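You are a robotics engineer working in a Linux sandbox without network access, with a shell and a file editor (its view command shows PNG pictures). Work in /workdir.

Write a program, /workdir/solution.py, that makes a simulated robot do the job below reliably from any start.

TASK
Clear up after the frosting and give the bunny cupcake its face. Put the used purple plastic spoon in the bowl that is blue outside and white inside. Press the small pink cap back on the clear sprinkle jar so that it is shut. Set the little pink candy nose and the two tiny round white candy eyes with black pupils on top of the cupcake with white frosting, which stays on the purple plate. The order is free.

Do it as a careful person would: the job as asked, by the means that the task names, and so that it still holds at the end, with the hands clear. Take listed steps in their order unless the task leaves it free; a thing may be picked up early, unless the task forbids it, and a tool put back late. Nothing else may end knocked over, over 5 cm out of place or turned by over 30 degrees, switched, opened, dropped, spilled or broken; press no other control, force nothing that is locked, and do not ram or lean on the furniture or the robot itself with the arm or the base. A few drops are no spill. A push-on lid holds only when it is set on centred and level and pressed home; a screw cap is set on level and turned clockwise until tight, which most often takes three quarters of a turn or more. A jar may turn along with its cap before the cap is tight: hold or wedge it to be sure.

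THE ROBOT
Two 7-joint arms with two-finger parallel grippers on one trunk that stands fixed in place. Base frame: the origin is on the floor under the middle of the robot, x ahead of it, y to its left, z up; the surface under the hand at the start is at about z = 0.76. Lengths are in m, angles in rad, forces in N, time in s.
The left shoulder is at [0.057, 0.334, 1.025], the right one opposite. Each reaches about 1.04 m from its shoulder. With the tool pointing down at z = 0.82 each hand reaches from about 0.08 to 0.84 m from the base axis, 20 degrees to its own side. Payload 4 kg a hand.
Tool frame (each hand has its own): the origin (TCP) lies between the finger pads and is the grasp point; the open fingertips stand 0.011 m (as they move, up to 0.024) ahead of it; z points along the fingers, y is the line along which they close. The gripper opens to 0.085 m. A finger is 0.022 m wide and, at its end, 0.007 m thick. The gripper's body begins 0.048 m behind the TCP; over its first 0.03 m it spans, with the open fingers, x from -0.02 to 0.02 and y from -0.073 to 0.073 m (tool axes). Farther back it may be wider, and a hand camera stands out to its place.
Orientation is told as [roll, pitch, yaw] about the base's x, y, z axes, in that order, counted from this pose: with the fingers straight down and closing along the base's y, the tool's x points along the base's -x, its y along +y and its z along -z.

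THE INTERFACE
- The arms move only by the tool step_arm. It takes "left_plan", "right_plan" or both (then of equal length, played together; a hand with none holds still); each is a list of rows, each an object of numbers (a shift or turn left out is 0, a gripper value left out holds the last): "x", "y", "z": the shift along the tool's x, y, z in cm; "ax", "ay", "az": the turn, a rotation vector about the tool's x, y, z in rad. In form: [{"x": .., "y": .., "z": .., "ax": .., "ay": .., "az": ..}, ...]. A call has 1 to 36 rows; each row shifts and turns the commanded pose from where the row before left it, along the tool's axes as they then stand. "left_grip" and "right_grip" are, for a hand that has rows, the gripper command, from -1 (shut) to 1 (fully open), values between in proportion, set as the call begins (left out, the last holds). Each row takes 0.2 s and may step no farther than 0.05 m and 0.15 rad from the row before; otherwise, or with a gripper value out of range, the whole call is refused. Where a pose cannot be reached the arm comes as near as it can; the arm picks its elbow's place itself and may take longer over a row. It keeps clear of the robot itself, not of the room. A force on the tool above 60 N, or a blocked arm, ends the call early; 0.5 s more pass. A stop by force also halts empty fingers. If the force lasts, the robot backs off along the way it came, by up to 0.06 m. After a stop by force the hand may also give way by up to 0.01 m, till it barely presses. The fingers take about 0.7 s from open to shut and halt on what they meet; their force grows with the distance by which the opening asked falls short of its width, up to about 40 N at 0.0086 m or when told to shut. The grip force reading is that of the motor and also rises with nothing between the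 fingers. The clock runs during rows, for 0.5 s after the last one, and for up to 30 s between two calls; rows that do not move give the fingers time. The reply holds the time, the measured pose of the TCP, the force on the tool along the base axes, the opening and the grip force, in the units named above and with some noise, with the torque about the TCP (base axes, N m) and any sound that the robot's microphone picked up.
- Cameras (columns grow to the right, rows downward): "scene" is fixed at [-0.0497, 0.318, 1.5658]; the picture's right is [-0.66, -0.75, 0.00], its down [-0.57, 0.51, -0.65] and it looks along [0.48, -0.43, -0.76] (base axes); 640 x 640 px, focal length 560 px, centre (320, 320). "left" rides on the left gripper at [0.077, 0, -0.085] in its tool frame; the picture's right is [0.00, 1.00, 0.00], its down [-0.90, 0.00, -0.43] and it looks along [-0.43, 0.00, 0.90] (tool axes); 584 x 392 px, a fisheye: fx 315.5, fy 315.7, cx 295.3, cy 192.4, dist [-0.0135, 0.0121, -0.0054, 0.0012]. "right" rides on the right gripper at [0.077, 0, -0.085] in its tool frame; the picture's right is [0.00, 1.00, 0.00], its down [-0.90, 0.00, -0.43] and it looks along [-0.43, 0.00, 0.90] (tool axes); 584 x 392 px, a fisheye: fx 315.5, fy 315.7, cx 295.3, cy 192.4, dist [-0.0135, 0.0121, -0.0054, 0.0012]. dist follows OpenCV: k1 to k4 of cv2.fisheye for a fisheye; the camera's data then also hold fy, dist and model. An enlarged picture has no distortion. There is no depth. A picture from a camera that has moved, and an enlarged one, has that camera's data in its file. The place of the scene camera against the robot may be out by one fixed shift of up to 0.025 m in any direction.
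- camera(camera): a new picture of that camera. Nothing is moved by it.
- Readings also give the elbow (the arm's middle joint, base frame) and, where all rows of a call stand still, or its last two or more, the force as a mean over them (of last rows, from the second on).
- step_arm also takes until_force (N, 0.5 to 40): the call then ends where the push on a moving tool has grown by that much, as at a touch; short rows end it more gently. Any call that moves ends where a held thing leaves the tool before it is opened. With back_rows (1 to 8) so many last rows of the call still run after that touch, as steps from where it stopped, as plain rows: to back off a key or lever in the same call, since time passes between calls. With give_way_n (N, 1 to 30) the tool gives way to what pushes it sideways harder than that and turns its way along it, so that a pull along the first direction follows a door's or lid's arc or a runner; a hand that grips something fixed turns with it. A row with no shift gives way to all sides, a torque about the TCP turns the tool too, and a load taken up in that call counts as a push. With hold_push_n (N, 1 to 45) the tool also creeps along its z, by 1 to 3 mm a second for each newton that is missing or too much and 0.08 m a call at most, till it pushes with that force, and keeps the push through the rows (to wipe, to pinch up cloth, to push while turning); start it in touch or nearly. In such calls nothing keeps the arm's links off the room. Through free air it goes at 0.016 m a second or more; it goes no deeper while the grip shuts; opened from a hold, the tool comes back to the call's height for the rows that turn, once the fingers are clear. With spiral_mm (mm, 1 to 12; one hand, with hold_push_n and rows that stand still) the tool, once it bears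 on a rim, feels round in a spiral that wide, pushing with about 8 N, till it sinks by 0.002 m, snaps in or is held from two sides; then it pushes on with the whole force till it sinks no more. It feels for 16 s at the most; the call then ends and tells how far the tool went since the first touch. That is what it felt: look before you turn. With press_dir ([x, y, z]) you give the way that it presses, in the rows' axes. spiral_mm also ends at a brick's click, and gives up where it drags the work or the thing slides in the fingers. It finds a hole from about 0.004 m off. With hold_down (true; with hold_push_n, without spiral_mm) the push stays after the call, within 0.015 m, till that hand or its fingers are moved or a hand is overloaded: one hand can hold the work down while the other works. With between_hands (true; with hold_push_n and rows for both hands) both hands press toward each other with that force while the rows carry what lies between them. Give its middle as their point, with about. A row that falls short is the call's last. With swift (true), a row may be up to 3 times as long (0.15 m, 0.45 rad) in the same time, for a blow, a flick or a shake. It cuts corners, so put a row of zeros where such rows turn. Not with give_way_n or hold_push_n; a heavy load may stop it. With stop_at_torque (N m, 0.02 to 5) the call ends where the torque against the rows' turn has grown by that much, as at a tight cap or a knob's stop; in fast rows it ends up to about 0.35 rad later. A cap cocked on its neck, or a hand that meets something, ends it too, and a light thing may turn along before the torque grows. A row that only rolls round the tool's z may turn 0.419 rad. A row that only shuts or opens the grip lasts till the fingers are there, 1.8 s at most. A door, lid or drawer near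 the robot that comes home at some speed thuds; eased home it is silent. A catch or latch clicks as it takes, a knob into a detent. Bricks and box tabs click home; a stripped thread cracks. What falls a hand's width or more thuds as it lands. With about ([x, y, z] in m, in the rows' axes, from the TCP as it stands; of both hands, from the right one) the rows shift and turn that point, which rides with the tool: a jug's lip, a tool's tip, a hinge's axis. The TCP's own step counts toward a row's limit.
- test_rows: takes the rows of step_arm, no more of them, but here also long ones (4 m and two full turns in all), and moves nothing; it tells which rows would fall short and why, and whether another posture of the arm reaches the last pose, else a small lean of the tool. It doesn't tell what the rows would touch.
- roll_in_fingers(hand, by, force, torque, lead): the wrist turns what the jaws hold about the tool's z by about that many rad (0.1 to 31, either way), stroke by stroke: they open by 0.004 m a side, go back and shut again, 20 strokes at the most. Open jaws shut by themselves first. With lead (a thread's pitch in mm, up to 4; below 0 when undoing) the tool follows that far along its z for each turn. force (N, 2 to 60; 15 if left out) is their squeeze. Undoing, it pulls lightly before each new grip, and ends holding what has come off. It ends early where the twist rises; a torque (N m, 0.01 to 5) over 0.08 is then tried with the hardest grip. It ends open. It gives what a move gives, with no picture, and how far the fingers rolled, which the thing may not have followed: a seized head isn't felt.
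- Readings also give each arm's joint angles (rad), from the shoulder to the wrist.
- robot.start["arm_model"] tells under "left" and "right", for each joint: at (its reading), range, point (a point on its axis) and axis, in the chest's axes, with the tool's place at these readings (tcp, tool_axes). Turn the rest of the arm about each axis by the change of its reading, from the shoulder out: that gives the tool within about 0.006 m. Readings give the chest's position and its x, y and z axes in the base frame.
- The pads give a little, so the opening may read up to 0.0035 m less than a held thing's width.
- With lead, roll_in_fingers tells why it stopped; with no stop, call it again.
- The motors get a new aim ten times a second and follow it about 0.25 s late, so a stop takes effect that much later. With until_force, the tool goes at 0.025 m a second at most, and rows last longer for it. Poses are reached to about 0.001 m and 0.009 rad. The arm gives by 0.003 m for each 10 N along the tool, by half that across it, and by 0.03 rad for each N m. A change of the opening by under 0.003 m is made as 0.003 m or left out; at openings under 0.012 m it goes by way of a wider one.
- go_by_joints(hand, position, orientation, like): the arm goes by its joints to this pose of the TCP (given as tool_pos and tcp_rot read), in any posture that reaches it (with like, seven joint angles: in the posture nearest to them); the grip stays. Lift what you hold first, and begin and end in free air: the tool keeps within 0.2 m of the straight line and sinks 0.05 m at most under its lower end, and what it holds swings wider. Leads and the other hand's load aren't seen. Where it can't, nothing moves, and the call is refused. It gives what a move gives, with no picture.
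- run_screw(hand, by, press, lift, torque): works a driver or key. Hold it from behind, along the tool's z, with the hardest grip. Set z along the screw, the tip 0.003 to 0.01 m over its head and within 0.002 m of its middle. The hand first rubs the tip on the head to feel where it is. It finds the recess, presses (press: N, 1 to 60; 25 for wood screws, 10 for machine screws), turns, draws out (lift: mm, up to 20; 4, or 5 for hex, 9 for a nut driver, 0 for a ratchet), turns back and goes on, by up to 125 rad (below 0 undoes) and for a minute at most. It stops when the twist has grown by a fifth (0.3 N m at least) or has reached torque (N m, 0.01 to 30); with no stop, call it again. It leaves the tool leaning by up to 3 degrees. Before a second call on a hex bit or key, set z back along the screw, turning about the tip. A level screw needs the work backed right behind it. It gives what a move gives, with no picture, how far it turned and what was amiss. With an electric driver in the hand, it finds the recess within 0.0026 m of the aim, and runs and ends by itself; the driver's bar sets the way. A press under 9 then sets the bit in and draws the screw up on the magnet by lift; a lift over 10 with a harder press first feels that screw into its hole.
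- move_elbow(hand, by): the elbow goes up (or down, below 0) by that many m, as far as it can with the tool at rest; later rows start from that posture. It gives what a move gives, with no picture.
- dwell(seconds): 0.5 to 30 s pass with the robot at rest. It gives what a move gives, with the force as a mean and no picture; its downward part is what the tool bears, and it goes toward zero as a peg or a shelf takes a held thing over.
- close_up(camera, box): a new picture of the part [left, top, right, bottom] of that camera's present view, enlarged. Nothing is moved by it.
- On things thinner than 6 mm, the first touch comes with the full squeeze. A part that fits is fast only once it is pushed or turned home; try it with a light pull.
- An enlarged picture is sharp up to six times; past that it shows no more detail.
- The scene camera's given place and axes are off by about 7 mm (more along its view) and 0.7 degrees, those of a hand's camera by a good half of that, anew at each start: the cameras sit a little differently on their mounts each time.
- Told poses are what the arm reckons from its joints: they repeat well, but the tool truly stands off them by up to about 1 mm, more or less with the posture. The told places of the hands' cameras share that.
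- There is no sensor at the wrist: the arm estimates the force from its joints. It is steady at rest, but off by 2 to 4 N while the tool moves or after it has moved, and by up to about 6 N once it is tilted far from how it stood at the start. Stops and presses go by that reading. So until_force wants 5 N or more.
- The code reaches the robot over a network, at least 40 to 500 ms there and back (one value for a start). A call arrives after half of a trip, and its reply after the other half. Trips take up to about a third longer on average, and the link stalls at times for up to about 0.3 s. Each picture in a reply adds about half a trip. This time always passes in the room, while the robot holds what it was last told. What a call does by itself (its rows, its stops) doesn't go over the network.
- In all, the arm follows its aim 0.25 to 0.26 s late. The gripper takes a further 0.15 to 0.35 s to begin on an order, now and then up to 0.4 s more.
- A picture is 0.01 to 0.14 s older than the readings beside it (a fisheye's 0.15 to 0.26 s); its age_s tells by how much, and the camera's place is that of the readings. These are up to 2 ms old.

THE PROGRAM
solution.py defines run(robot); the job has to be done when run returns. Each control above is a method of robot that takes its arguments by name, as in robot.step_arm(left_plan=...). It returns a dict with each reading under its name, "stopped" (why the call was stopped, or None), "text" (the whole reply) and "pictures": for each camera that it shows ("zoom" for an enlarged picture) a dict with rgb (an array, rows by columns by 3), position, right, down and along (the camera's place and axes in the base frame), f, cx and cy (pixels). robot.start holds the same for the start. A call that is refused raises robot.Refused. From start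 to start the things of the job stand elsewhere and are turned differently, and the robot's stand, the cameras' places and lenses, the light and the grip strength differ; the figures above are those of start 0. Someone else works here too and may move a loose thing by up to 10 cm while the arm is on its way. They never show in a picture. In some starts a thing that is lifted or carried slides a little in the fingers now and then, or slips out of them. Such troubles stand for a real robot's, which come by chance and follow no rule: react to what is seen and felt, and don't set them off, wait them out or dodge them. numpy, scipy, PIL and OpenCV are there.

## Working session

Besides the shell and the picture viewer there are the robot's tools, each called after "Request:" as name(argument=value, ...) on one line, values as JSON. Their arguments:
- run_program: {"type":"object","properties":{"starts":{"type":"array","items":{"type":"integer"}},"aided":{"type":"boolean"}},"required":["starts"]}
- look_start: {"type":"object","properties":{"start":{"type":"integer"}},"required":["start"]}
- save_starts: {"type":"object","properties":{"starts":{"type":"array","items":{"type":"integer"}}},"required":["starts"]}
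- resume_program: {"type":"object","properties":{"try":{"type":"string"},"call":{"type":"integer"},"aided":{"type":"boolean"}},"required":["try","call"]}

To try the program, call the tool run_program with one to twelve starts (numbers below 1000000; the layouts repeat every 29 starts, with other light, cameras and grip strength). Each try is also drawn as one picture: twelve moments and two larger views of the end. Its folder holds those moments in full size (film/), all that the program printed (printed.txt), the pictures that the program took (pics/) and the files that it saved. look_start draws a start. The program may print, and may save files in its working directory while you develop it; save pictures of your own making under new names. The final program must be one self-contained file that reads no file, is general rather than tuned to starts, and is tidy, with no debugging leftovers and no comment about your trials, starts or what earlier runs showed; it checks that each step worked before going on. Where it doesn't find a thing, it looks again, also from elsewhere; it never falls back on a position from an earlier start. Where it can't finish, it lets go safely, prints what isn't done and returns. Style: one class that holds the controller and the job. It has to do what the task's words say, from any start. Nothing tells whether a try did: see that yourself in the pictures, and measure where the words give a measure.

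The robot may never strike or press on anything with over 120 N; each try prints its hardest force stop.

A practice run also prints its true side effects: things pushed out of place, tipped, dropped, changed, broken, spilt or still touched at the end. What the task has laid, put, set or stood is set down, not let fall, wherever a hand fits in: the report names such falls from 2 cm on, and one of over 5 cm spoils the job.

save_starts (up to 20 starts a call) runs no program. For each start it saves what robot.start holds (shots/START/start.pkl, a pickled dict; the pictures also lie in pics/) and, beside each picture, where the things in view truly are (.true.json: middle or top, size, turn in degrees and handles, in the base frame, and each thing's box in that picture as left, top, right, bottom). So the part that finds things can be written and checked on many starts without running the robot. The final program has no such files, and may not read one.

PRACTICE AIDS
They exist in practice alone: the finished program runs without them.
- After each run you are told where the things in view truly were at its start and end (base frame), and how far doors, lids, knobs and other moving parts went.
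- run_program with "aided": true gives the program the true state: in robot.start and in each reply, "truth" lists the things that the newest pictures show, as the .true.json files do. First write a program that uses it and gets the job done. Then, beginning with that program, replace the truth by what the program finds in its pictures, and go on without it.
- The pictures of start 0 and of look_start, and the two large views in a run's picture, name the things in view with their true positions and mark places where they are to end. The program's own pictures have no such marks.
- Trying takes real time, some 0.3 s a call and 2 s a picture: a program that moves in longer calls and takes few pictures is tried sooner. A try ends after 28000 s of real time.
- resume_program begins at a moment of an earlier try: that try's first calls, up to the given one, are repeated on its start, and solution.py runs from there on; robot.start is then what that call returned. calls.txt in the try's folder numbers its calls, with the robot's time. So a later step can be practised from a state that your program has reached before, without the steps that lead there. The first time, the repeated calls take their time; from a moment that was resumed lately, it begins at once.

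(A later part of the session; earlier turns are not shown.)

View /workdir/tmp/m1.png

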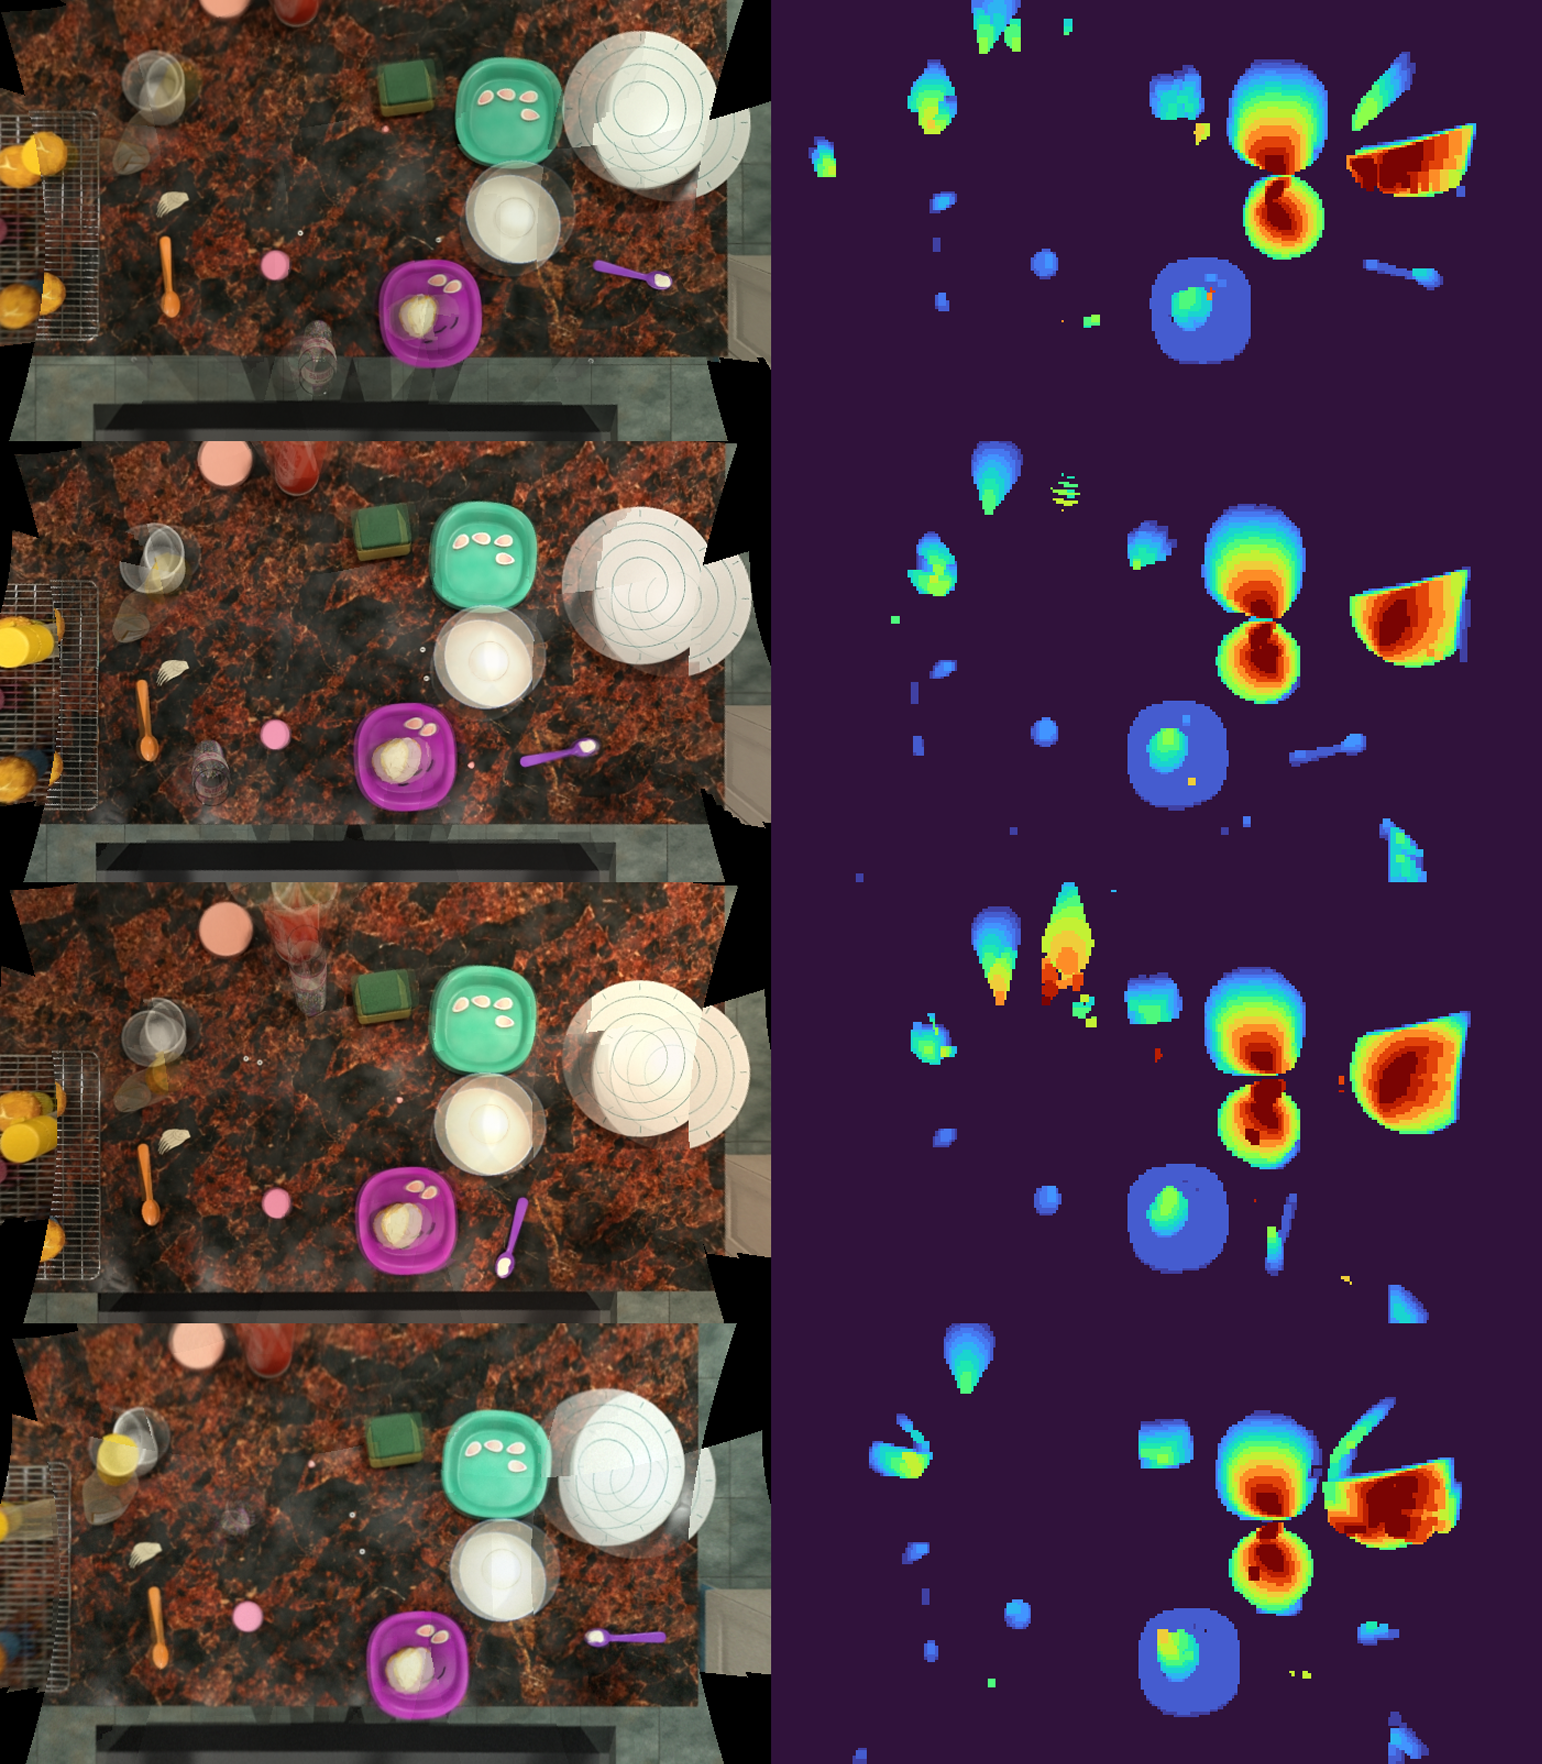

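```bash
cd /workdir; ls -la . src dev runs; wc -l src/*.py; cat src/00_head.py src/05_move.py
```

```text
.:
total 48
drwxr-xr-x  9 agent agent 4096 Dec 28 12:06 .
drwxr-xr-x 22 root  root  4096 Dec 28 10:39 ..
drwxr-xr-x  2 agent agent 4096 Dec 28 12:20 dev
drwxr-xr-x  2 agent agent 4096 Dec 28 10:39 pics
drwxr-xr-x 25 agent agent 4096 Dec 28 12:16 runs
drwxr-xr-x 21 agent agent 4096 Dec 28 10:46 shots
-rw-r--r--  1 agent agent 5493 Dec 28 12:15 solution.py
drwxr-xr-x  2 agent agent 4096 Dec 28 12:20 src
drwxr-xr-x  3 agent agent 4096 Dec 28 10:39 start0
drwxr-xr-x  2 agent agent 4096 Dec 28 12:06 tmp

dev:
total 72
drwxr-xr-x 2 agent agent 4096 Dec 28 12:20 .
drwxr-xr-x 9 agent agent 4096 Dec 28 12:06 ..
-rw-r--r-- 1 agent agent 5229 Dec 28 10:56 aided1.py
-rw-r--r-- 1 agent agent 3503 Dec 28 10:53 core.py
-rw-r--r-- 1 agent agent  537 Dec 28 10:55 geo.py
-rw-r--r-- 1 agent agent 1061 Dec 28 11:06 helpers.py
-rw-r--r-- 1 agent agent  624 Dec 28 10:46 montage.py
-rw-r--r-- 1 agent agent 1289 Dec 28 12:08 off.py
-rw-r--r-- 1 agent agent  370 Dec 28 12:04 showviews.py
-rw-r--r-- 1 agent agent  927 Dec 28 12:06 t_cal.py
-rw-r--r-- 1 agent agent 2227 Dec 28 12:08 t_col.py
-rw-r--r-- 1 agent agent 1042 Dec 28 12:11 t_crop.py
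-rw-r--r-- 1 agent agent  600 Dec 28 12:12 t_det.py
-rw-r--r-- 1 agent agent  913 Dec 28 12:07 t_fing.py
-rw-r--r-- 1 agent agent  867 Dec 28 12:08 t_lab.py
-rw-r--r-- 1 agent agent  481 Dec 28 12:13 t_lay.py
-rw-r--r-- 1 agent agent  683 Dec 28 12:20 t_map.py

runs:
total 100
drwxr-xr-x 25 agent agent 4096 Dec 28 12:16 .
drwxr-xr-x  9 agent agent 4096 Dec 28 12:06 ..
drwxr-xr-x  4 agent agent 4096 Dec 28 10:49 003_start0
drwxr-xr-x  4 agent agent 4096 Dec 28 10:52 004_start29
drwxr-xr-x  4 agent agent 4096 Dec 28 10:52 004_start3
drwxr-xr-x  4 agent agent 4096 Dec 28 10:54 005_start12
drwxr-xr-x  4 agent agent 4096 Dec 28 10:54 005_start29
drwxr-xr-x  4 agent agent 4096 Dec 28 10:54 005_start3
drwxr-xr-x  4 agent agent 4096 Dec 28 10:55 006_start12
drwxr-xr-x  4 agent agent 4096 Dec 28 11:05 007_start29
drwxr-xr-x  4 agent agent 4096 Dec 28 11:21 008_start29
drwxr-xr-x  4 agent agent 4096 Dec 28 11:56 009_start29
drwxr-xr-x  4 agent agent 4096 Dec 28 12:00 010_start1
drwxr-xr-x  4 agent agent 4096 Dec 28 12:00 010_start10
drwxr-xr-x  4 agent agent 4096 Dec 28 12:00 010_start37
drwxr-xr-x  4 agent agent 4096 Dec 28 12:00 010_start8
drwxr-xr-x  4 agent agent 4096 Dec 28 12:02 011_start11
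drwxr-xr-x  4 agent agent 4096 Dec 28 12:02 011_start31
drwxr-xr-x  4 agent agent 4096 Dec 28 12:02 011_start34
drwxr-xr-x  4 agent agent 4096 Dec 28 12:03 011_start35
drwxr-xr-x  4 agent agent 4096 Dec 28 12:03 011_start4
drwxr-xr-x  4 agent agent 4096 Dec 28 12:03 011_start42
drwxr-xr-x  4 agent agent 4096 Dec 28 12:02 011_start44
drwxr-xr-x  4 agent agent 4096 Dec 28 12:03 011_start7
drwxr-xr-x  4 agent agent 4096 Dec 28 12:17 012_start29

src:
total 64
drwxr-xr-x 2 agent agent  4096 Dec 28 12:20 .
drwxr-xr-x 9 agent agent  4096 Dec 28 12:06 ..
-rw-r--r-- 1 agent agent  2243 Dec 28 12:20 00_head.py
-rw-r--r-- 1 agent agent  7091 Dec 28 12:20 05_move.py
-rw-r--r-- 1 agent agent  8462 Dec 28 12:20 10_camera.py
-rw-r--r-- 1 agent agent  8538 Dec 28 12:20 20_find.py
-rw-r--r-- 1 agent agent  4673 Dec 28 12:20 30_room.py
-rw-r--r-- 1 agent agent 11621 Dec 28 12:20 40_look.py
   46 src/00_head.py
  140 src/05_move.py
  160 src/10_camera.py
  147 src/20_find.py
   80 src/30_room.py
  203 src/40_look.py
  776 total
"""Shuts the sprinkle jar, gives the cupcake its face and puts the spoon in the bowl."""
import cv2
import numpy as np
from scipy import ndimage
from scipy.optimize import least_squares, minimize
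from scipy.spatial.transform import Rotation

PI = np.pi
UP = np.array([0.0, 0.0, 1.0])
HANDS = ("left", "right")
SIDE = {"left": 1.0, "right": -1.0}
SHOULDER = np.array([0.06, 0.33, 1.025])
ARM_LENGTH = 0.727  # shoulder to wrist, with the elbow still a little bent
HAND_LENGTH = 0.31  # wrist to TCP
TABLE = 0.76
AREA = (0.16, 0.96, -0.76, 0.64)
LEVELS = np.array([4, 12, 20, 28, 36, 46, 56, 66, 78, 90, 105, 120, 140, 160, 175, 190]) / 1000

# Radius and height of the things; the cupcake's height is with its plate.
SIZE = {"cap": (0.027, 0.010), "jar": (0.0262, 0.104), "bowl": (0.075, 0.068), "cupcake": (0.038, 0.051),
        "nose": (0.006, 0.005), "eye": (0.0045, 0.004), "spoon": (0.0725, 0.012)}
LABEL = (0.0615, 0.084)  # heights of the edges of the label's light band
# Places of the face's parts, from the middle of the frosting.
FACE = {"nose": [(0.021, 0.0)], "eye": [(0.005, 0.016), (0.005, -0.016)]}
# Poses are (x, y, z, yaw, lean): the TCP's place, its turn about the vertical, its tilt about the closing line.
SURVEY = {"left": [(0.52, 0.40, 1.03, 1.5 * PI), (0.52, 0.20, 1.00, 1.5 * PI), (0.58, 0.18, 1.03, PI),
                   (0.52, 0.22, 1.03, 0.5 * PI), (0.52, 0.00, 1.00, 0.5 * PI)],
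          "right": [(0.52, -0.02, 1.00, 1.5 * PI), (0.52, -0.28, 1.03, 1.5 * PI), (0.55, -0.32, 1.03, PI),
                    (0.52, -0.20, 1.00, 0.5 * PI), (0.52, -0.48, 1.03, 0.5 * PI)]}


class CupcakeJob:
    """The controller and the job. A step that goes wrong raises RuntimeError and is tried anew."""

    def __init__(self, robot):
        self.robot = robot
        self.state = robot.start
        self.lens = {hand: dict(robot.start["pictures"][hand], hand=hand, tool=self.pose(hand)) for hand in HANDS}
        self.mount = {hand: np.zeros(6) for hand in HANDS}
        self.middle = {}
        self.votes = None
        self.known = {kind: [] for kind in SIZE}
        self.face = {kind: [] for kind in FACE}
        self.load = None
        self.snapped = False
        self.pinch = {hand: 0.0073 for hand in HANDS}

    # ---------------------------------------------------------------- moving

    @staticmethod
    def turn(yaw, lean=0.0):
        return Rotation.from_euler("yz", [lean, yaw]).as_matrix() @ np.diag([-1.0, 1.0, -1.0])

    @staticmethod
    def apart(a, b):
        return float(np.hypot(a[0] - b[0], a[1] - b[1]))

    def pose(self, hand):
        turn = Rotation.from_euler("xyz", self.state[hand + "_tcp_rot"]).as_matrix() @ self.turn(0)
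        return np.array(self.state[hand + "_tool_pos"], float), turn

    def width(self, hand):
        return self.state[hand + "_width"]

    def where(self, hand):
        """The hand's present pose; the yaw is counted on through the wrist's whole range."""
        place, turn = self.pose(hand)
        forearm = place - HAND_LENGTH * turn[:, 2] - self.state[hand + "_elbow"]
        about = np.arctan2(forearm[1], forearm[0]) + PI - SIDE[hand] * self.state[hand + "_joint angles"][6]
        yaw = np.arctan2(-turn[0, 1], turn[1, 1])
        return np.array([*place, about + (yaw - about + PI) % (2 * PI) - PI, np.arctan2(turn[2, 0], -turn[2, 2])])

    @staticmethod
    def shoulder(hand):
        return SHOULDER * [1, SIDE[hand], 1]

    def yaws(self, hand, place):
        """The least and the greatest yaw that the wrist allows over a place."""
        way = place[:3] - self.shoulder(hand)
        return np.arctan2(way[1], way[0]) + np.array([0.9, 2 * PI - 0.9])

    def in_reach(self, hand, pose):
        """The pose, drawn toward the shoulder as far as is needed to reach it."""
        arm = pose[:3] - HAND_LENGTH * self.turn(*pose[3:])[:, 2] - self.shoulder(hand)
        out = np.hypot(arm[0], arm[1])
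        excess = max(out - np.sqrt(ARM_LENGTH ** 2 - arm[2] ** 2), 0)
        return pose - np.append(arm[:2] / out * excess, np.zeros(3))

    def holding(self, point, yaw, lean, offset):
        """The pose at which a point given in the tool frame lies at a point of the room."""
        return np.array([*(point - self.turn(yaw, lean) @ offset), yaw, lean])

    def rows(self, hand, path, pace):
        place, turn = self.pose(hand)
        last, rows = self.where(hand), []
        for goal in path:
            count = max(np.linalg.norm((goal - last)[:3]) / pace, np.abs(goal - last)[3:].sum() / 0.12, 1)
            for pose in np.linspace(last, goal, int(np.ceil(count)) + 1)[1:]:
                new = self.turn(*pose[3:])
                values = (*(100 * turn.T @ (pose[:3] - place)), *Rotation.from_matrix(turn.T @ new).as_rotvec())
                rows.append(dict(zip(("x", "y", "z", "ax", "ay", "az"), map(float, values))))
                place, turn = pose[:3], new
            last = goal
        return rows

    def play(self, plans, rest=0, width=None, **limits):
        """Plays rows, then some still ones. Tells whether a touch that was asked for ended them."""
        count = max(map(len, plans.values())) + rest
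        for first in range(0, count, 36):
            call = {hand + "_plan": (rows + [{"x": 0.0}] * count)[first:min(first + 36, count)]
                    for hand, rows in plans.items()}
            if width is not None:
                call.update({hand + "_grip": float(np.clip(width / 0.0425 - 1, -1, 1)) for hand in plans})
            self.state = self.robot.step_arm(**call, **limits)
            self.snapped |= any(line.startswith("heard") and "snap" in line for line in self.state["text"].split("\n"))
            why = self.state["stopped"] or ""
            if "as much as was asked" in why:
                return True
            if "left the tool" in why:
                self.lose()
            if why or "out of reach" in self.state["text"]:
                raise RuntimeError(why or "a pose is out of reach")
        return False

    def move(self, hand, pose, pace=0.04, rest=3, **options):
        return self.play({hand: self.rows(hand, [pose], pace)}, rest, **options)

    def shift(self, hand, way, pace, rest=0, **options):
        """Shifts the commanded pose without turning it."""
        count = int(np.ceil(np.linalg.norm(way) / pace))
        row = dict(zip("xyz", map(float, 100 * self.pose(hand)[1].T @ way / count)))
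        return self.play({hand: [row] * count}, rest, **options)

    def settle(self, hand, pose):
        """Takes out what is left of the way to a pose; the arm doesn't follow the smallest steps."""
        for _ in range(2):
            miss = pose[:3] - self.pose(hand)[0]
            if np.linalg.norm(miss) > 0.0008:
                self.shift(hand, miss, 0.005, rest=3)

    def lower(self, hand, pose):
        """Comes down to a pose through what should be free air."""
        if self.move(hand, pose, pace=0.005, until_force=9):
            raise RuntimeError("the hand met something on its way down")

    def touch(self, hand, depth, force=5, pace=0.001):
        return self.shift(hand, -depth * UP, pace, until_force=force)

    def grip(self, hand, width, rest=4):
        self.play({hand: []}, rest, width)

    def rise(self, hand, by, pace=0.02, **options):
        self.move(hand, self.in_reach(hand, self.where(hand) + [0, 0, by, 0, 0]), pace, **options)

    def travel(self, hand, goal, width=None):
        """Goes to a pose, or as far over it as is needed, keeping a gap above all that lies on the way."""
        gap, pace, bends = (0.018, 0.02, (0, 0.06, -0.06, 0.12, -0.12)) if self.load else (0.025, 0.035, (0,))
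        relief, = self.relief([pace])
        body = self.body(max(self.width(hand), width or 0))
        start = self.where(hand)
        count = int(max(self.apart(start, goal) / pace, np.abs(goal - start)[3:].sum() / 0.12)) + 2
        across = np.cross(UP, (goal - start)[:3]) / max(self.apart(start, goal), 0.1)
        routes = []
        for bend in bends:
            path = np.linspace(start, goal, count)
            path[:, :3] += bend * np.sin(np.linspace(0, PI, count))[:, None] * across
            need = np.array([self.lowest(pose, body, relief) + gap for pose in path])
            need = ndimage.maximum_filter1d(need if self.load else np.maximum(need, goal[2]), 3)
            need[-1] = max(need[-1], goal[2])
            path[:, 2] = np.minimum(np.maximum.accumulate(need), np.maximum.accumulate(need[::-1])[::-1])
            if not self.load:
                path[:, 2] = np.maximum(path[:, 2], np.linspace(start[2], goal[2], count))
            routes.append((path[:, 2].mean() + 0.12 * abs(bend), path))
        path = min(routes, key=lambda route: route[0])[1]
        self.play({hand: self.rows(hand, [self.in_reach(hand, pose) for pose in path], 1.3 * pace)}, 3, width)

    def park(self, hand):
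        goal = np.array([0.36, 0.44 * SIDE[hand], 1.04, PI, 0])
        if np.linalg.norm(self.pose(hand)[0] - goal[:3]) > 0.05:
            self.travel(hand, goal)

    def hand_for(self, *places):
        """The hand that reaches these places best; the other one makes room."""
        hand = min(HANDS, key=lambda hand: max(self.apart(place, self.shoulder(hand)) for place in places))
        self.park(HANDS[1 - HANDS.index(hand)])
        return hand
```

```bash
cd /workdir; cat src/10_camera.py src/20_find.py
```

```text
    # ---------------------------------------------------------------- cameras

    def eye_of(self, view, mount=None):
        """Place and axes (columns right, down, along) of a view, with the mount's error taken out."""
        mount = self.mount[view["hand"]] if mount is None else mount
        axes = np.column_stack([view["right"], view["down"], view["along"]])
        return view["position"] + axes @ mount[:3], axes @ Rotation.from_rotvec(mount[3:]).as_matrix()

    @staticmethod
    def fisheye(view, angle):
        k, s = view["dist"], angle * angle
        return angle * (1 + s * (k[0] + s * (k[1] + s * (k[2] + s * k[3]))))

    def pixels(self, view, points):
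        place, axes = self.eye_of(view)
        x, y, z = np.moveaxis(((points - place) @ axes).astype(np.float32), -1, 0)
        if "dist" in view:
            off = np.hypot(x, y) + 1e-9
            scale = self.fisheye(view, np.minimum(np.arctan2(off, z), 1.4)) / off
        else:
            scale = 1 / np.maximum(z, 1e-6)
        return np.stack([view["cx"] + view["f"] * x * scale,
                         view["cy"] + view.get("fy", view["f"]) * y * scale], -1).astype(np.float32)

    def rays(self, view, pixels):
        """Directions of pixels in the camera's own axes."""
        x = (pixels[..., 0] - view["cx"]) / view["f"]
        y = (pixels[..., 1] - view["cy"]) / view.get("fy", view["f"])
        if "dist" not in view:
            return np.stack([x, y, np.ones_like(x)], -1)
        off = np.hypot(x, y) + 1e-9
        angle = off.copy()
        for _ in range(4):
            angle += off - self.fisheye(view, angle)
        return np.stack([np.sin(angle) * x / off, np.sin(angle) * y / off, np.cos(angle)], -1)

    def on_plane(self, view, rays, z, mount=None):
        place, axes = self.eye_of(view, mount)
        way = rays @ axes.T
        return place + way * ((z - place[2]) / np.minimum(way[..., 2:], -1e-3))

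    @staticmethod
    def sample(image, pixels):
        flat = pixels.reshape(-1, pixels.shape[-2], 2)
        out = cv2.remap(image, flat, None, cv2.INTER_LINEAR)
        return out.reshape(pixels.shape[:-1] + image.shape[2:])

    @staticmethod
    def grid(bounds, step, z):
        """Points of a level map; its rows run along the base's x, its columns along y."""
        x, y = np.meshgrid(np.arange(bounds[0], bounds[1] + step / 2, step),
                           np.arange(bounds[2], bounds[3] + step / 2, step), indexing="ij")
        return np.stack([x, y, np.full_like(x, z)], -1)

    @staticmethod
    def around(point, half):
        return point[0] - half, point[0] + half, point[1] - half, point[1] + half

    def unroll(self, view, points, layer="rgb"):
        """What a view shows at these points, and where the hand leaves it in sight."""
        pixels = self.pixels(view, points)
        return self.sample(view[layer], pixels), self.sample(view["clear"], pixels) > 250

    @staticmethod
    def reach(width):
        """How far the fingertips stand ahead of the TCP."""
        return float(np.interp(width, [0, 0.021, 0.04, 0.054, 0.068, 0.085],
                               [0.0239, 0.0243, 0.0228, 0.0205, 0.0175, 0.0114]))

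    def hand_boxes(self, width):
        """The hand as boxes (low and high corner) in its tool frame; the fingers come first."""
        half, tip = width / 2, self.reach(width)
        boxes = []
        for low, high in (([-0.011, half, tip - 0.038], [0.011, half + 0.007, tip]),
                          ([-0.013, half + 0.006, tip - 0.045], [0.013, half + 0.0135, tip - 0.006]),
                          ([-0.019, min(half, 0.02), tip - 0.062], [0.019, half + 0.033, tip - 0.040])):
            boxes += [(low, high), ([low[0], -high[1], low[2]], [high[0], -low[1], high[2]])]
        boxes += [([-0.021, -0.060, -0.056], [0.021, 0.060, -0.036]),
                  ([-0.021, -0.073, -0.095], [0.021, 0.073, -0.052]),
                  ([-0.040, -0.040, -0.200], [0.040, 0.040, -0.093]),
                  ([-0.055, -0.018, -0.200], [-0.030, 0.018, -0.082]),
                  ([0.030, -0.017, -0.200], [0.099, 0.017, -0.081]),
                  ([0.030, -0.046, -0.200], [0.078, 0.046, -0.133])]
        return np.array(boxes)

    def clear_mask(self, view):
        """255 where the camera looks past its own fingers."""
        rows, cols = view["rgb"].shape[:2]
        pixels = np.stack(np.meshgrid(np.arange(1.5, cols, 4), np.arange(1.5, rows, 4)), -1)
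        place, axes = self.eye_of(view)
        tcp, turn = view["tool"]
        way = self.rays(view, pixels) @ (turn.T @ axes).T + 1e-9
        origin = turn.T @ (place - tcp)
        margin = 0.002 if self.mount[view["hand"]].any() else 0.007
        clear = np.ones(way.shape[:2], bool)
        for low, high in self.hand_boxes(view["width"])[:8]:
            a, b = (low - margin - origin) / way, (high + margin - origin) / way
            clear &= np.minimum(a, b).max(-1) > np.maximum(a, b).min(-1)
        return cv2.resize(clear.astype(np.uint8) * 255, (cols, rows), interpolation=cv2.INTER_NEAREST)

    def table_matches(self, views, slack):
        """Patches of the table's pattern seen in two views, as {(view, view): (rays, rays)}."""
        step, half = 0.0015, 13
        points = self.grid(AREA, step, TABLE)
        wide = half + slack
        maps = []
        for view in views:
            rgb, seen = self.unroll(view, points)
            grey = np.log(rgb.astype(np.float32) @ np.float32([0.5, 0.3, 0.2]) + 20)
            whole = cv2.erode(seen.astype(np.uint8), np.ones((2 * wide + 1,) * 2, np.uint8), borderValue=0)
            maps.append((cv2.GaussianBlur(grey, (0, 0), 0.7) - cv2.GaussianBlur(grey, (0, 0), 4), whole))
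        places = np.array([self.eye_of(view)[0] for view in views])
        pairs = {}
        for r in range(wide, points.shape[0] - wide, 22):
            for c in range(wide, points.shape[1] - wide, 22):
                far = np.linalg.norm(places - points[r, c], axis=1)
                good = [i for i in np.argsort(far) if maps[i][1][r, c] and far[i] < 0.52]
                for j in good[1:]:
                    patch = maps[good[0]][0][r - half:r + half + 1, c - half:c + half + 1]
                    if np.percentile(np.abs(patch), 40) < 0.015:
                        break
                    fit = cv2.matchTemplate(maps[j][0][r - wide:r + wide + 1, c - wide:c + wide + 1],
                                            patch, cv2.TM_CCOEFF_NORMED)
                    peak = self.peak(fit)
                    if fit.max() > 0.7 and 0 < min(peak) and max(peak) < 2 * slack:
                        shift = np.append((peak - slack) * step, 0)
                        pairs.setdefault((good[0], j), []).append((points[r, c], points[r, c] + shift))
        return {pair: [self.rays(views[i], self.pixels(views[i], np.array(spots)[:, k]).astype(float))
                       for k, i in enumerate(pair)] for pair, spots in pairs.items()}

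    @staticmethod
    def peak(score):
        """Row and column of a map's highest point, between its cells."""
        r, c = np.unravel_index(np.argmax(score), score.shape)
        spot = np.array([r, c], float)
        if 0 < r < score.shape[0] - 1 and 0 < c < score.shape[1] - 1:
            for k, (a, b, d) in enumerate((score[r - 1:r + 2, c], score[r, c - 1:c + 2])):
                spot[k] += 0.5 * (a - d) / min(a - 2 * b + d, -1e-9)
        return spot

    def calibrate(self, views):
        """Finds how the hand cameras sit on their mounts: all views must agree on the table's pattern."""
        def misses(guess):
            mounts = dict(zip(HANDS, guess.reshape(2, 6)))
            out = [guess / np.tile(np.repeat([0.004, 0.007], 3), 2)]
            for pair, rays in matches.items():
                a, b = (self.on_plane(views[i], ray, TABLE, mounts[views[i]["hand"]])
                        for i, ray in zip(pair, rays))
                out.append((a - b)[:, :2].ravel() / 0.001)
            return np.concatenate(out)

        for slack, losses in ((14, ("soft_l1", "cauchy")), (3, ("cauchy",))):
            matches = self.table_matches(views, slack)
            guess = np.concatenate([self.mount[hand] for hand in HANDS])
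            for loss in losses:
                guess = least_squares(misses, guess, loss=loss, x_scale=0.005).x
            self.mount = dict(zip(HANDS, guess.reshape(2, 6)))
            for view in views:
                view["clear"] = self.clear_mask(view)

    # ---------------------------------------------------------------- finding things

    def prepare(self, view):
        """Adds to a view the layers by which things are told apart."""
        rgb = cv2.GaussianBlur(view["rgb"].astype(np.float32) / 255, (0, 0), 0.6 if "dist" in view else 1.0)
        hue, sat, val = cv2.split(cv2.cvtColor(rgb, cv2.COLOR_RGB2HSV))
        red, green, blue = cv2.split(rgb)

        def tone(low, high, least, most=1.0, dim=0.15):
            return ((hue - low) % 360 < high - low) & (sat >= least) & (sat <= most) & (val > dim)

        def spread(a, b):
            return cv2.blur(a * b, (7, 7)) - cv2.blur(a, (7, 7)) * cv2.blur(b, (7, 7))

        warm, cool = red - green, (red + green) / 2 - blue
        ww, cc, wc = spread(warm, warm), spread(cool, cool), spread(warm, cool)
        colours = np.sqrt(np.maximum((ww + cc) / 2 - np.sqrt((ww - cc) ** 2 / 4 + wc ** 2), 0))
        mean = cv2.blur(rgb, (9, 9))
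        drab = (mean.max(-1) < 0.55) & (mean.min(-1) > 0.55 * mean.max(-1))
        layers = {"pale": rgb.min(-1), "green": green, "light": np.log(green + 0.03), "blush": warm / (red + 0.02),
                  "salmon": tone(-6, 24, 0.15, 0.62, 0.3),
                  "sprinkles": drab * np.clip(colours / max(np.median(colours), 0.003) - 1.3, 0, 1),
                  "white": tone(18, 110, 0, 0.45, 0.38) | tone(0, 360, 0, 0.16, 0.45),
                  "pink": tone(-31, 3, 0.17, 0.68, 0.3), "violet": tone(-105, -58, 0.28),
                  "plate": tone(-57, -30, 0.4), "blue": tone(195, 245, 0.35, dim=0.1)}
        rough = spread(val, val) > 0.012 ** 2
        table = tone(0, 360, 0, 0.33, -1) & (val < 0.4) | (val < 0.1)
        table |= tone(-8, 42, 0.25, dim=0) & (val < 0.8) & (rough | (val < 0.3)) & (layers["pale"] < 0.3)
        layers["table"] = cv2.morphologyEx(table.astype(np.uint8), cv2.MORPH_OPEN, np.ones((3, 3), np.uint8))
        view.update({name: layer.astype(np.float32) for name, layer in layers.items()})
        view["clear"] = self.clear_mask(view)
        return view

    @staticmethod
    def ring(inner, outer, step):
        span = np.arange(-int(outer / step), int(outer / step) + 1) * step
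        radius = np.hypot(span[:, None], span[None])
        return ((radius >= inner) & (radius <= outer)).astype(np.uint8)

    def ring_mean(self, image, inner, outer, step):
        kernel = self.ring(inner, outer, step).astype(np.float32)
        return cv2.filter2D(image, -1, kernel / kernel.sum(), borderType=cv2.BORDER_CONSTANT)

    def fuse(self, views, layer, points):
        """Mean of a layer over the views that see each point, near views counting most; and where any does."""
        total, weight = np.zeros((2,) + points.shape[:-1], np.float32)
        for view in views:
            value, seen = self.unroll(view, points, layer)
            share = seen / np.linalg.norm(points - self.eye_of(view)[0], axis=-1) ** 3
            total += value * share
            weight += share
        return total / np.maximum(weight, 1e-6), (weight > 0).astype(np.float32)

    def share(self, views, layer, points, *rings):
        """For each ring about each point of a map, how much of it shows a layer."""
        value, seen = self.fuse(views, layer, points)
        step = points[1, 0, 0] - points[0, 0, 0]
        return [self.ring_mean(value, *ring, step) / np.maximum(self.ring_mean(seen, *ring, step), 0.7)
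                for ring in rings]

    def score_cap(self, views, points):
        inside, outside = self.share(views, "pink", points, (0, 0.025), (0.032, 0.04))
        return inside - outside

    def score_bowl(self, views, points):
        inside, outside = self.share(views, "white", points, (0.03, 0.072), (0.08, 0.09))
        blue, = self.share(views, "blue", points, (0.06, 0.1))
        return inside - 1.2 * outside + np.minimum(5 * blue, 0.1)

    def score_cupcake(self, views, points):
        inside, outside = self.share(views, "white", points, (0, 0.03), (0.042, 0.05))
        plate, = self.share(views, "plate", points, (0.042, 0.065))
        return (inside - outside) * np.minimum(plate / 0.3, 1)

    def score_jar(self, views, points):
        """An upright tube full of many colours, with a lighter label above them."""
        heights = TABLE + np.array([0.02, 0.04, 0.068, 0.078, 0.093])
        total, count = np.zeros((2,) + points.shape[:-1], np.float32)
        for view in views:
            way = self.eye_of(view)[0] - points
            angles = np.arctan2(way[..., 1], way[..., 0]) + np.array([-0.8, 0, 0.8])[:, None, None]
            wall = points * [1, 1, 0] + SIZE["jar"][0] * np.stack([np.cos(angles), np.sin(angles), 0 * angles], -1)
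            pixels = self.pixels(view, wall + heights[:, None, None, None, None] * UP)
            light, clear = (self.sample(layer, pixels) for layer in (np.log(view["pale"] + 0.1), view["clear"]))
            band = light[2:4].mean((0, 1)) - (light[:2].mean((0, 1)) + light[4].mean(0)) / 2
            total += np.clip(band / 0.3, 0, 1) * (clear > 250).all((0, 1))
            count += (clear > 250).all((0, 1))
        filling, = self.share(views, "sprinkles", points - 0.04 * UP, (0, 0.02))
        return filling * (0.3 + 0.7 * total / np.maximum(count, min(len(views), 2)))

    def score_candy(self, views, points, kind):
        """A light spot of a candy's size, white for an eye and reddish for the nose."""
        step = points[1, 0, 0] - points[0, 0, 0]
        radius = SIZE[kind][0]
        rim = self.ring(radius + 0.004, radius + 0.0055, step)
        lifts, blush = [], 0
        for view in views:
            pale, seen = self.unroll(view, points, "pale")
            ground = (cv2.dilate(pale, rim) + 2 * self.ring_mean(pale, radius + 0.003, radius + 0.0055, step)) / 3
            lift = (self.ring_mean(pale, 0, radius - 0.0005, step) - ground) / 0.35
            lifts.append(np.clip(lift, 0, 1.2) * cv2.erode(seen.astype(np.uint8), rim))
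            blush += lifts[-1] * self.ring_mean(self.unroll(view, points, "blush")[0], 0, 0.003, step)
        blush /= np.sum(lifts, 0) + 1e-6
        suits = (0.24 - blush) / 0.08 if kind == "eye" else (blush - 0.1) / 0.08
        return np.sort(lifts, 0)[-3:].mean(0) * np.clip(suits, 0, 1)

    def spoons(self, views, points):
        """Long violet shapes, each as its middle and the way from its handle to its head."""
        step = points[1, 0, 0] - points[0, 0, 0]
        mask = (self.fuse(views, "violet", points)[0] > 0.4).astype(np.uint8)
        labels, count = ndimage.label(cv2.morphologyEx(mask, cv2.MORPH_CLOSE, self.ring(0, 0.008, step)))
        found = []
        for label in 1 + np.argsort(-ndimage.sum(mask, labels, range(1, count + 1)))[:3]:
            body = points[labels == label]
            if len(body) * step ** 2 < 0.0008:
                continue
            way = np.linalg.svd(body - body.mean(0), full_matrices=False)[2][0]
            along = (body - body.mean(0)) @ way
            across = (body - body.mean(0)) @ np.cross(UP, way)
            low, high = along.min(), along.max()
            if 0.115 < high - low < 0.175:
                wide = [np.ptp(across[np.abs(along - end) < 0.04]) for end in (low, high)]
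                found.append((body.mean(0) + way * (low + high) / 2, way * np.sign(wide[1] - wide[0] + 1e-9)))
        return found

    def spot(self, kind, views, bounds=AREA):
        """Likely places of a thing in these views, the likeliest first."""
        step, z, least = {"cap": (0.002, 0.006, 0.5), "bowl": (0.003, 0.068, 0.7), "jar": (0.004, 0.07, 0.22),
                          "cupcake": (0.002, 0.042, 0.5), "spoon": (0.002, 0.005, 0),
                          "nose": (0.0012, 0.003, 0.5), "eye": (0.0012, 0.002, 0.6)}[kind]
        points = self.grid(bounds, step, TABLE + z)
        if kind == "spoon":
            return [middle for middle, _ in self.spoons(views, points)]
        if kind in FACE:
            score = self.score_candy(views, points, kind)
        else:
            score = getattr(self, "score_" + kind)(views, points)
        found = []
        self.scores = []
        while len(found) < 4 and score.max() > least:
            self.scores.append(round(float(score.max()), 2))
            near = np.linalg.norm(points - points.reshape(-1, 3)[np.argmax(score)], axis=-1) < 2 * SIZE[kind][0]
            weight = np.maximum(score - 0.85 * score.max(), 0) * near
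            found.append((points * weight[..., None]).sum((0, 1)) / weight.sum())
            score[near] = 0
        return found
```

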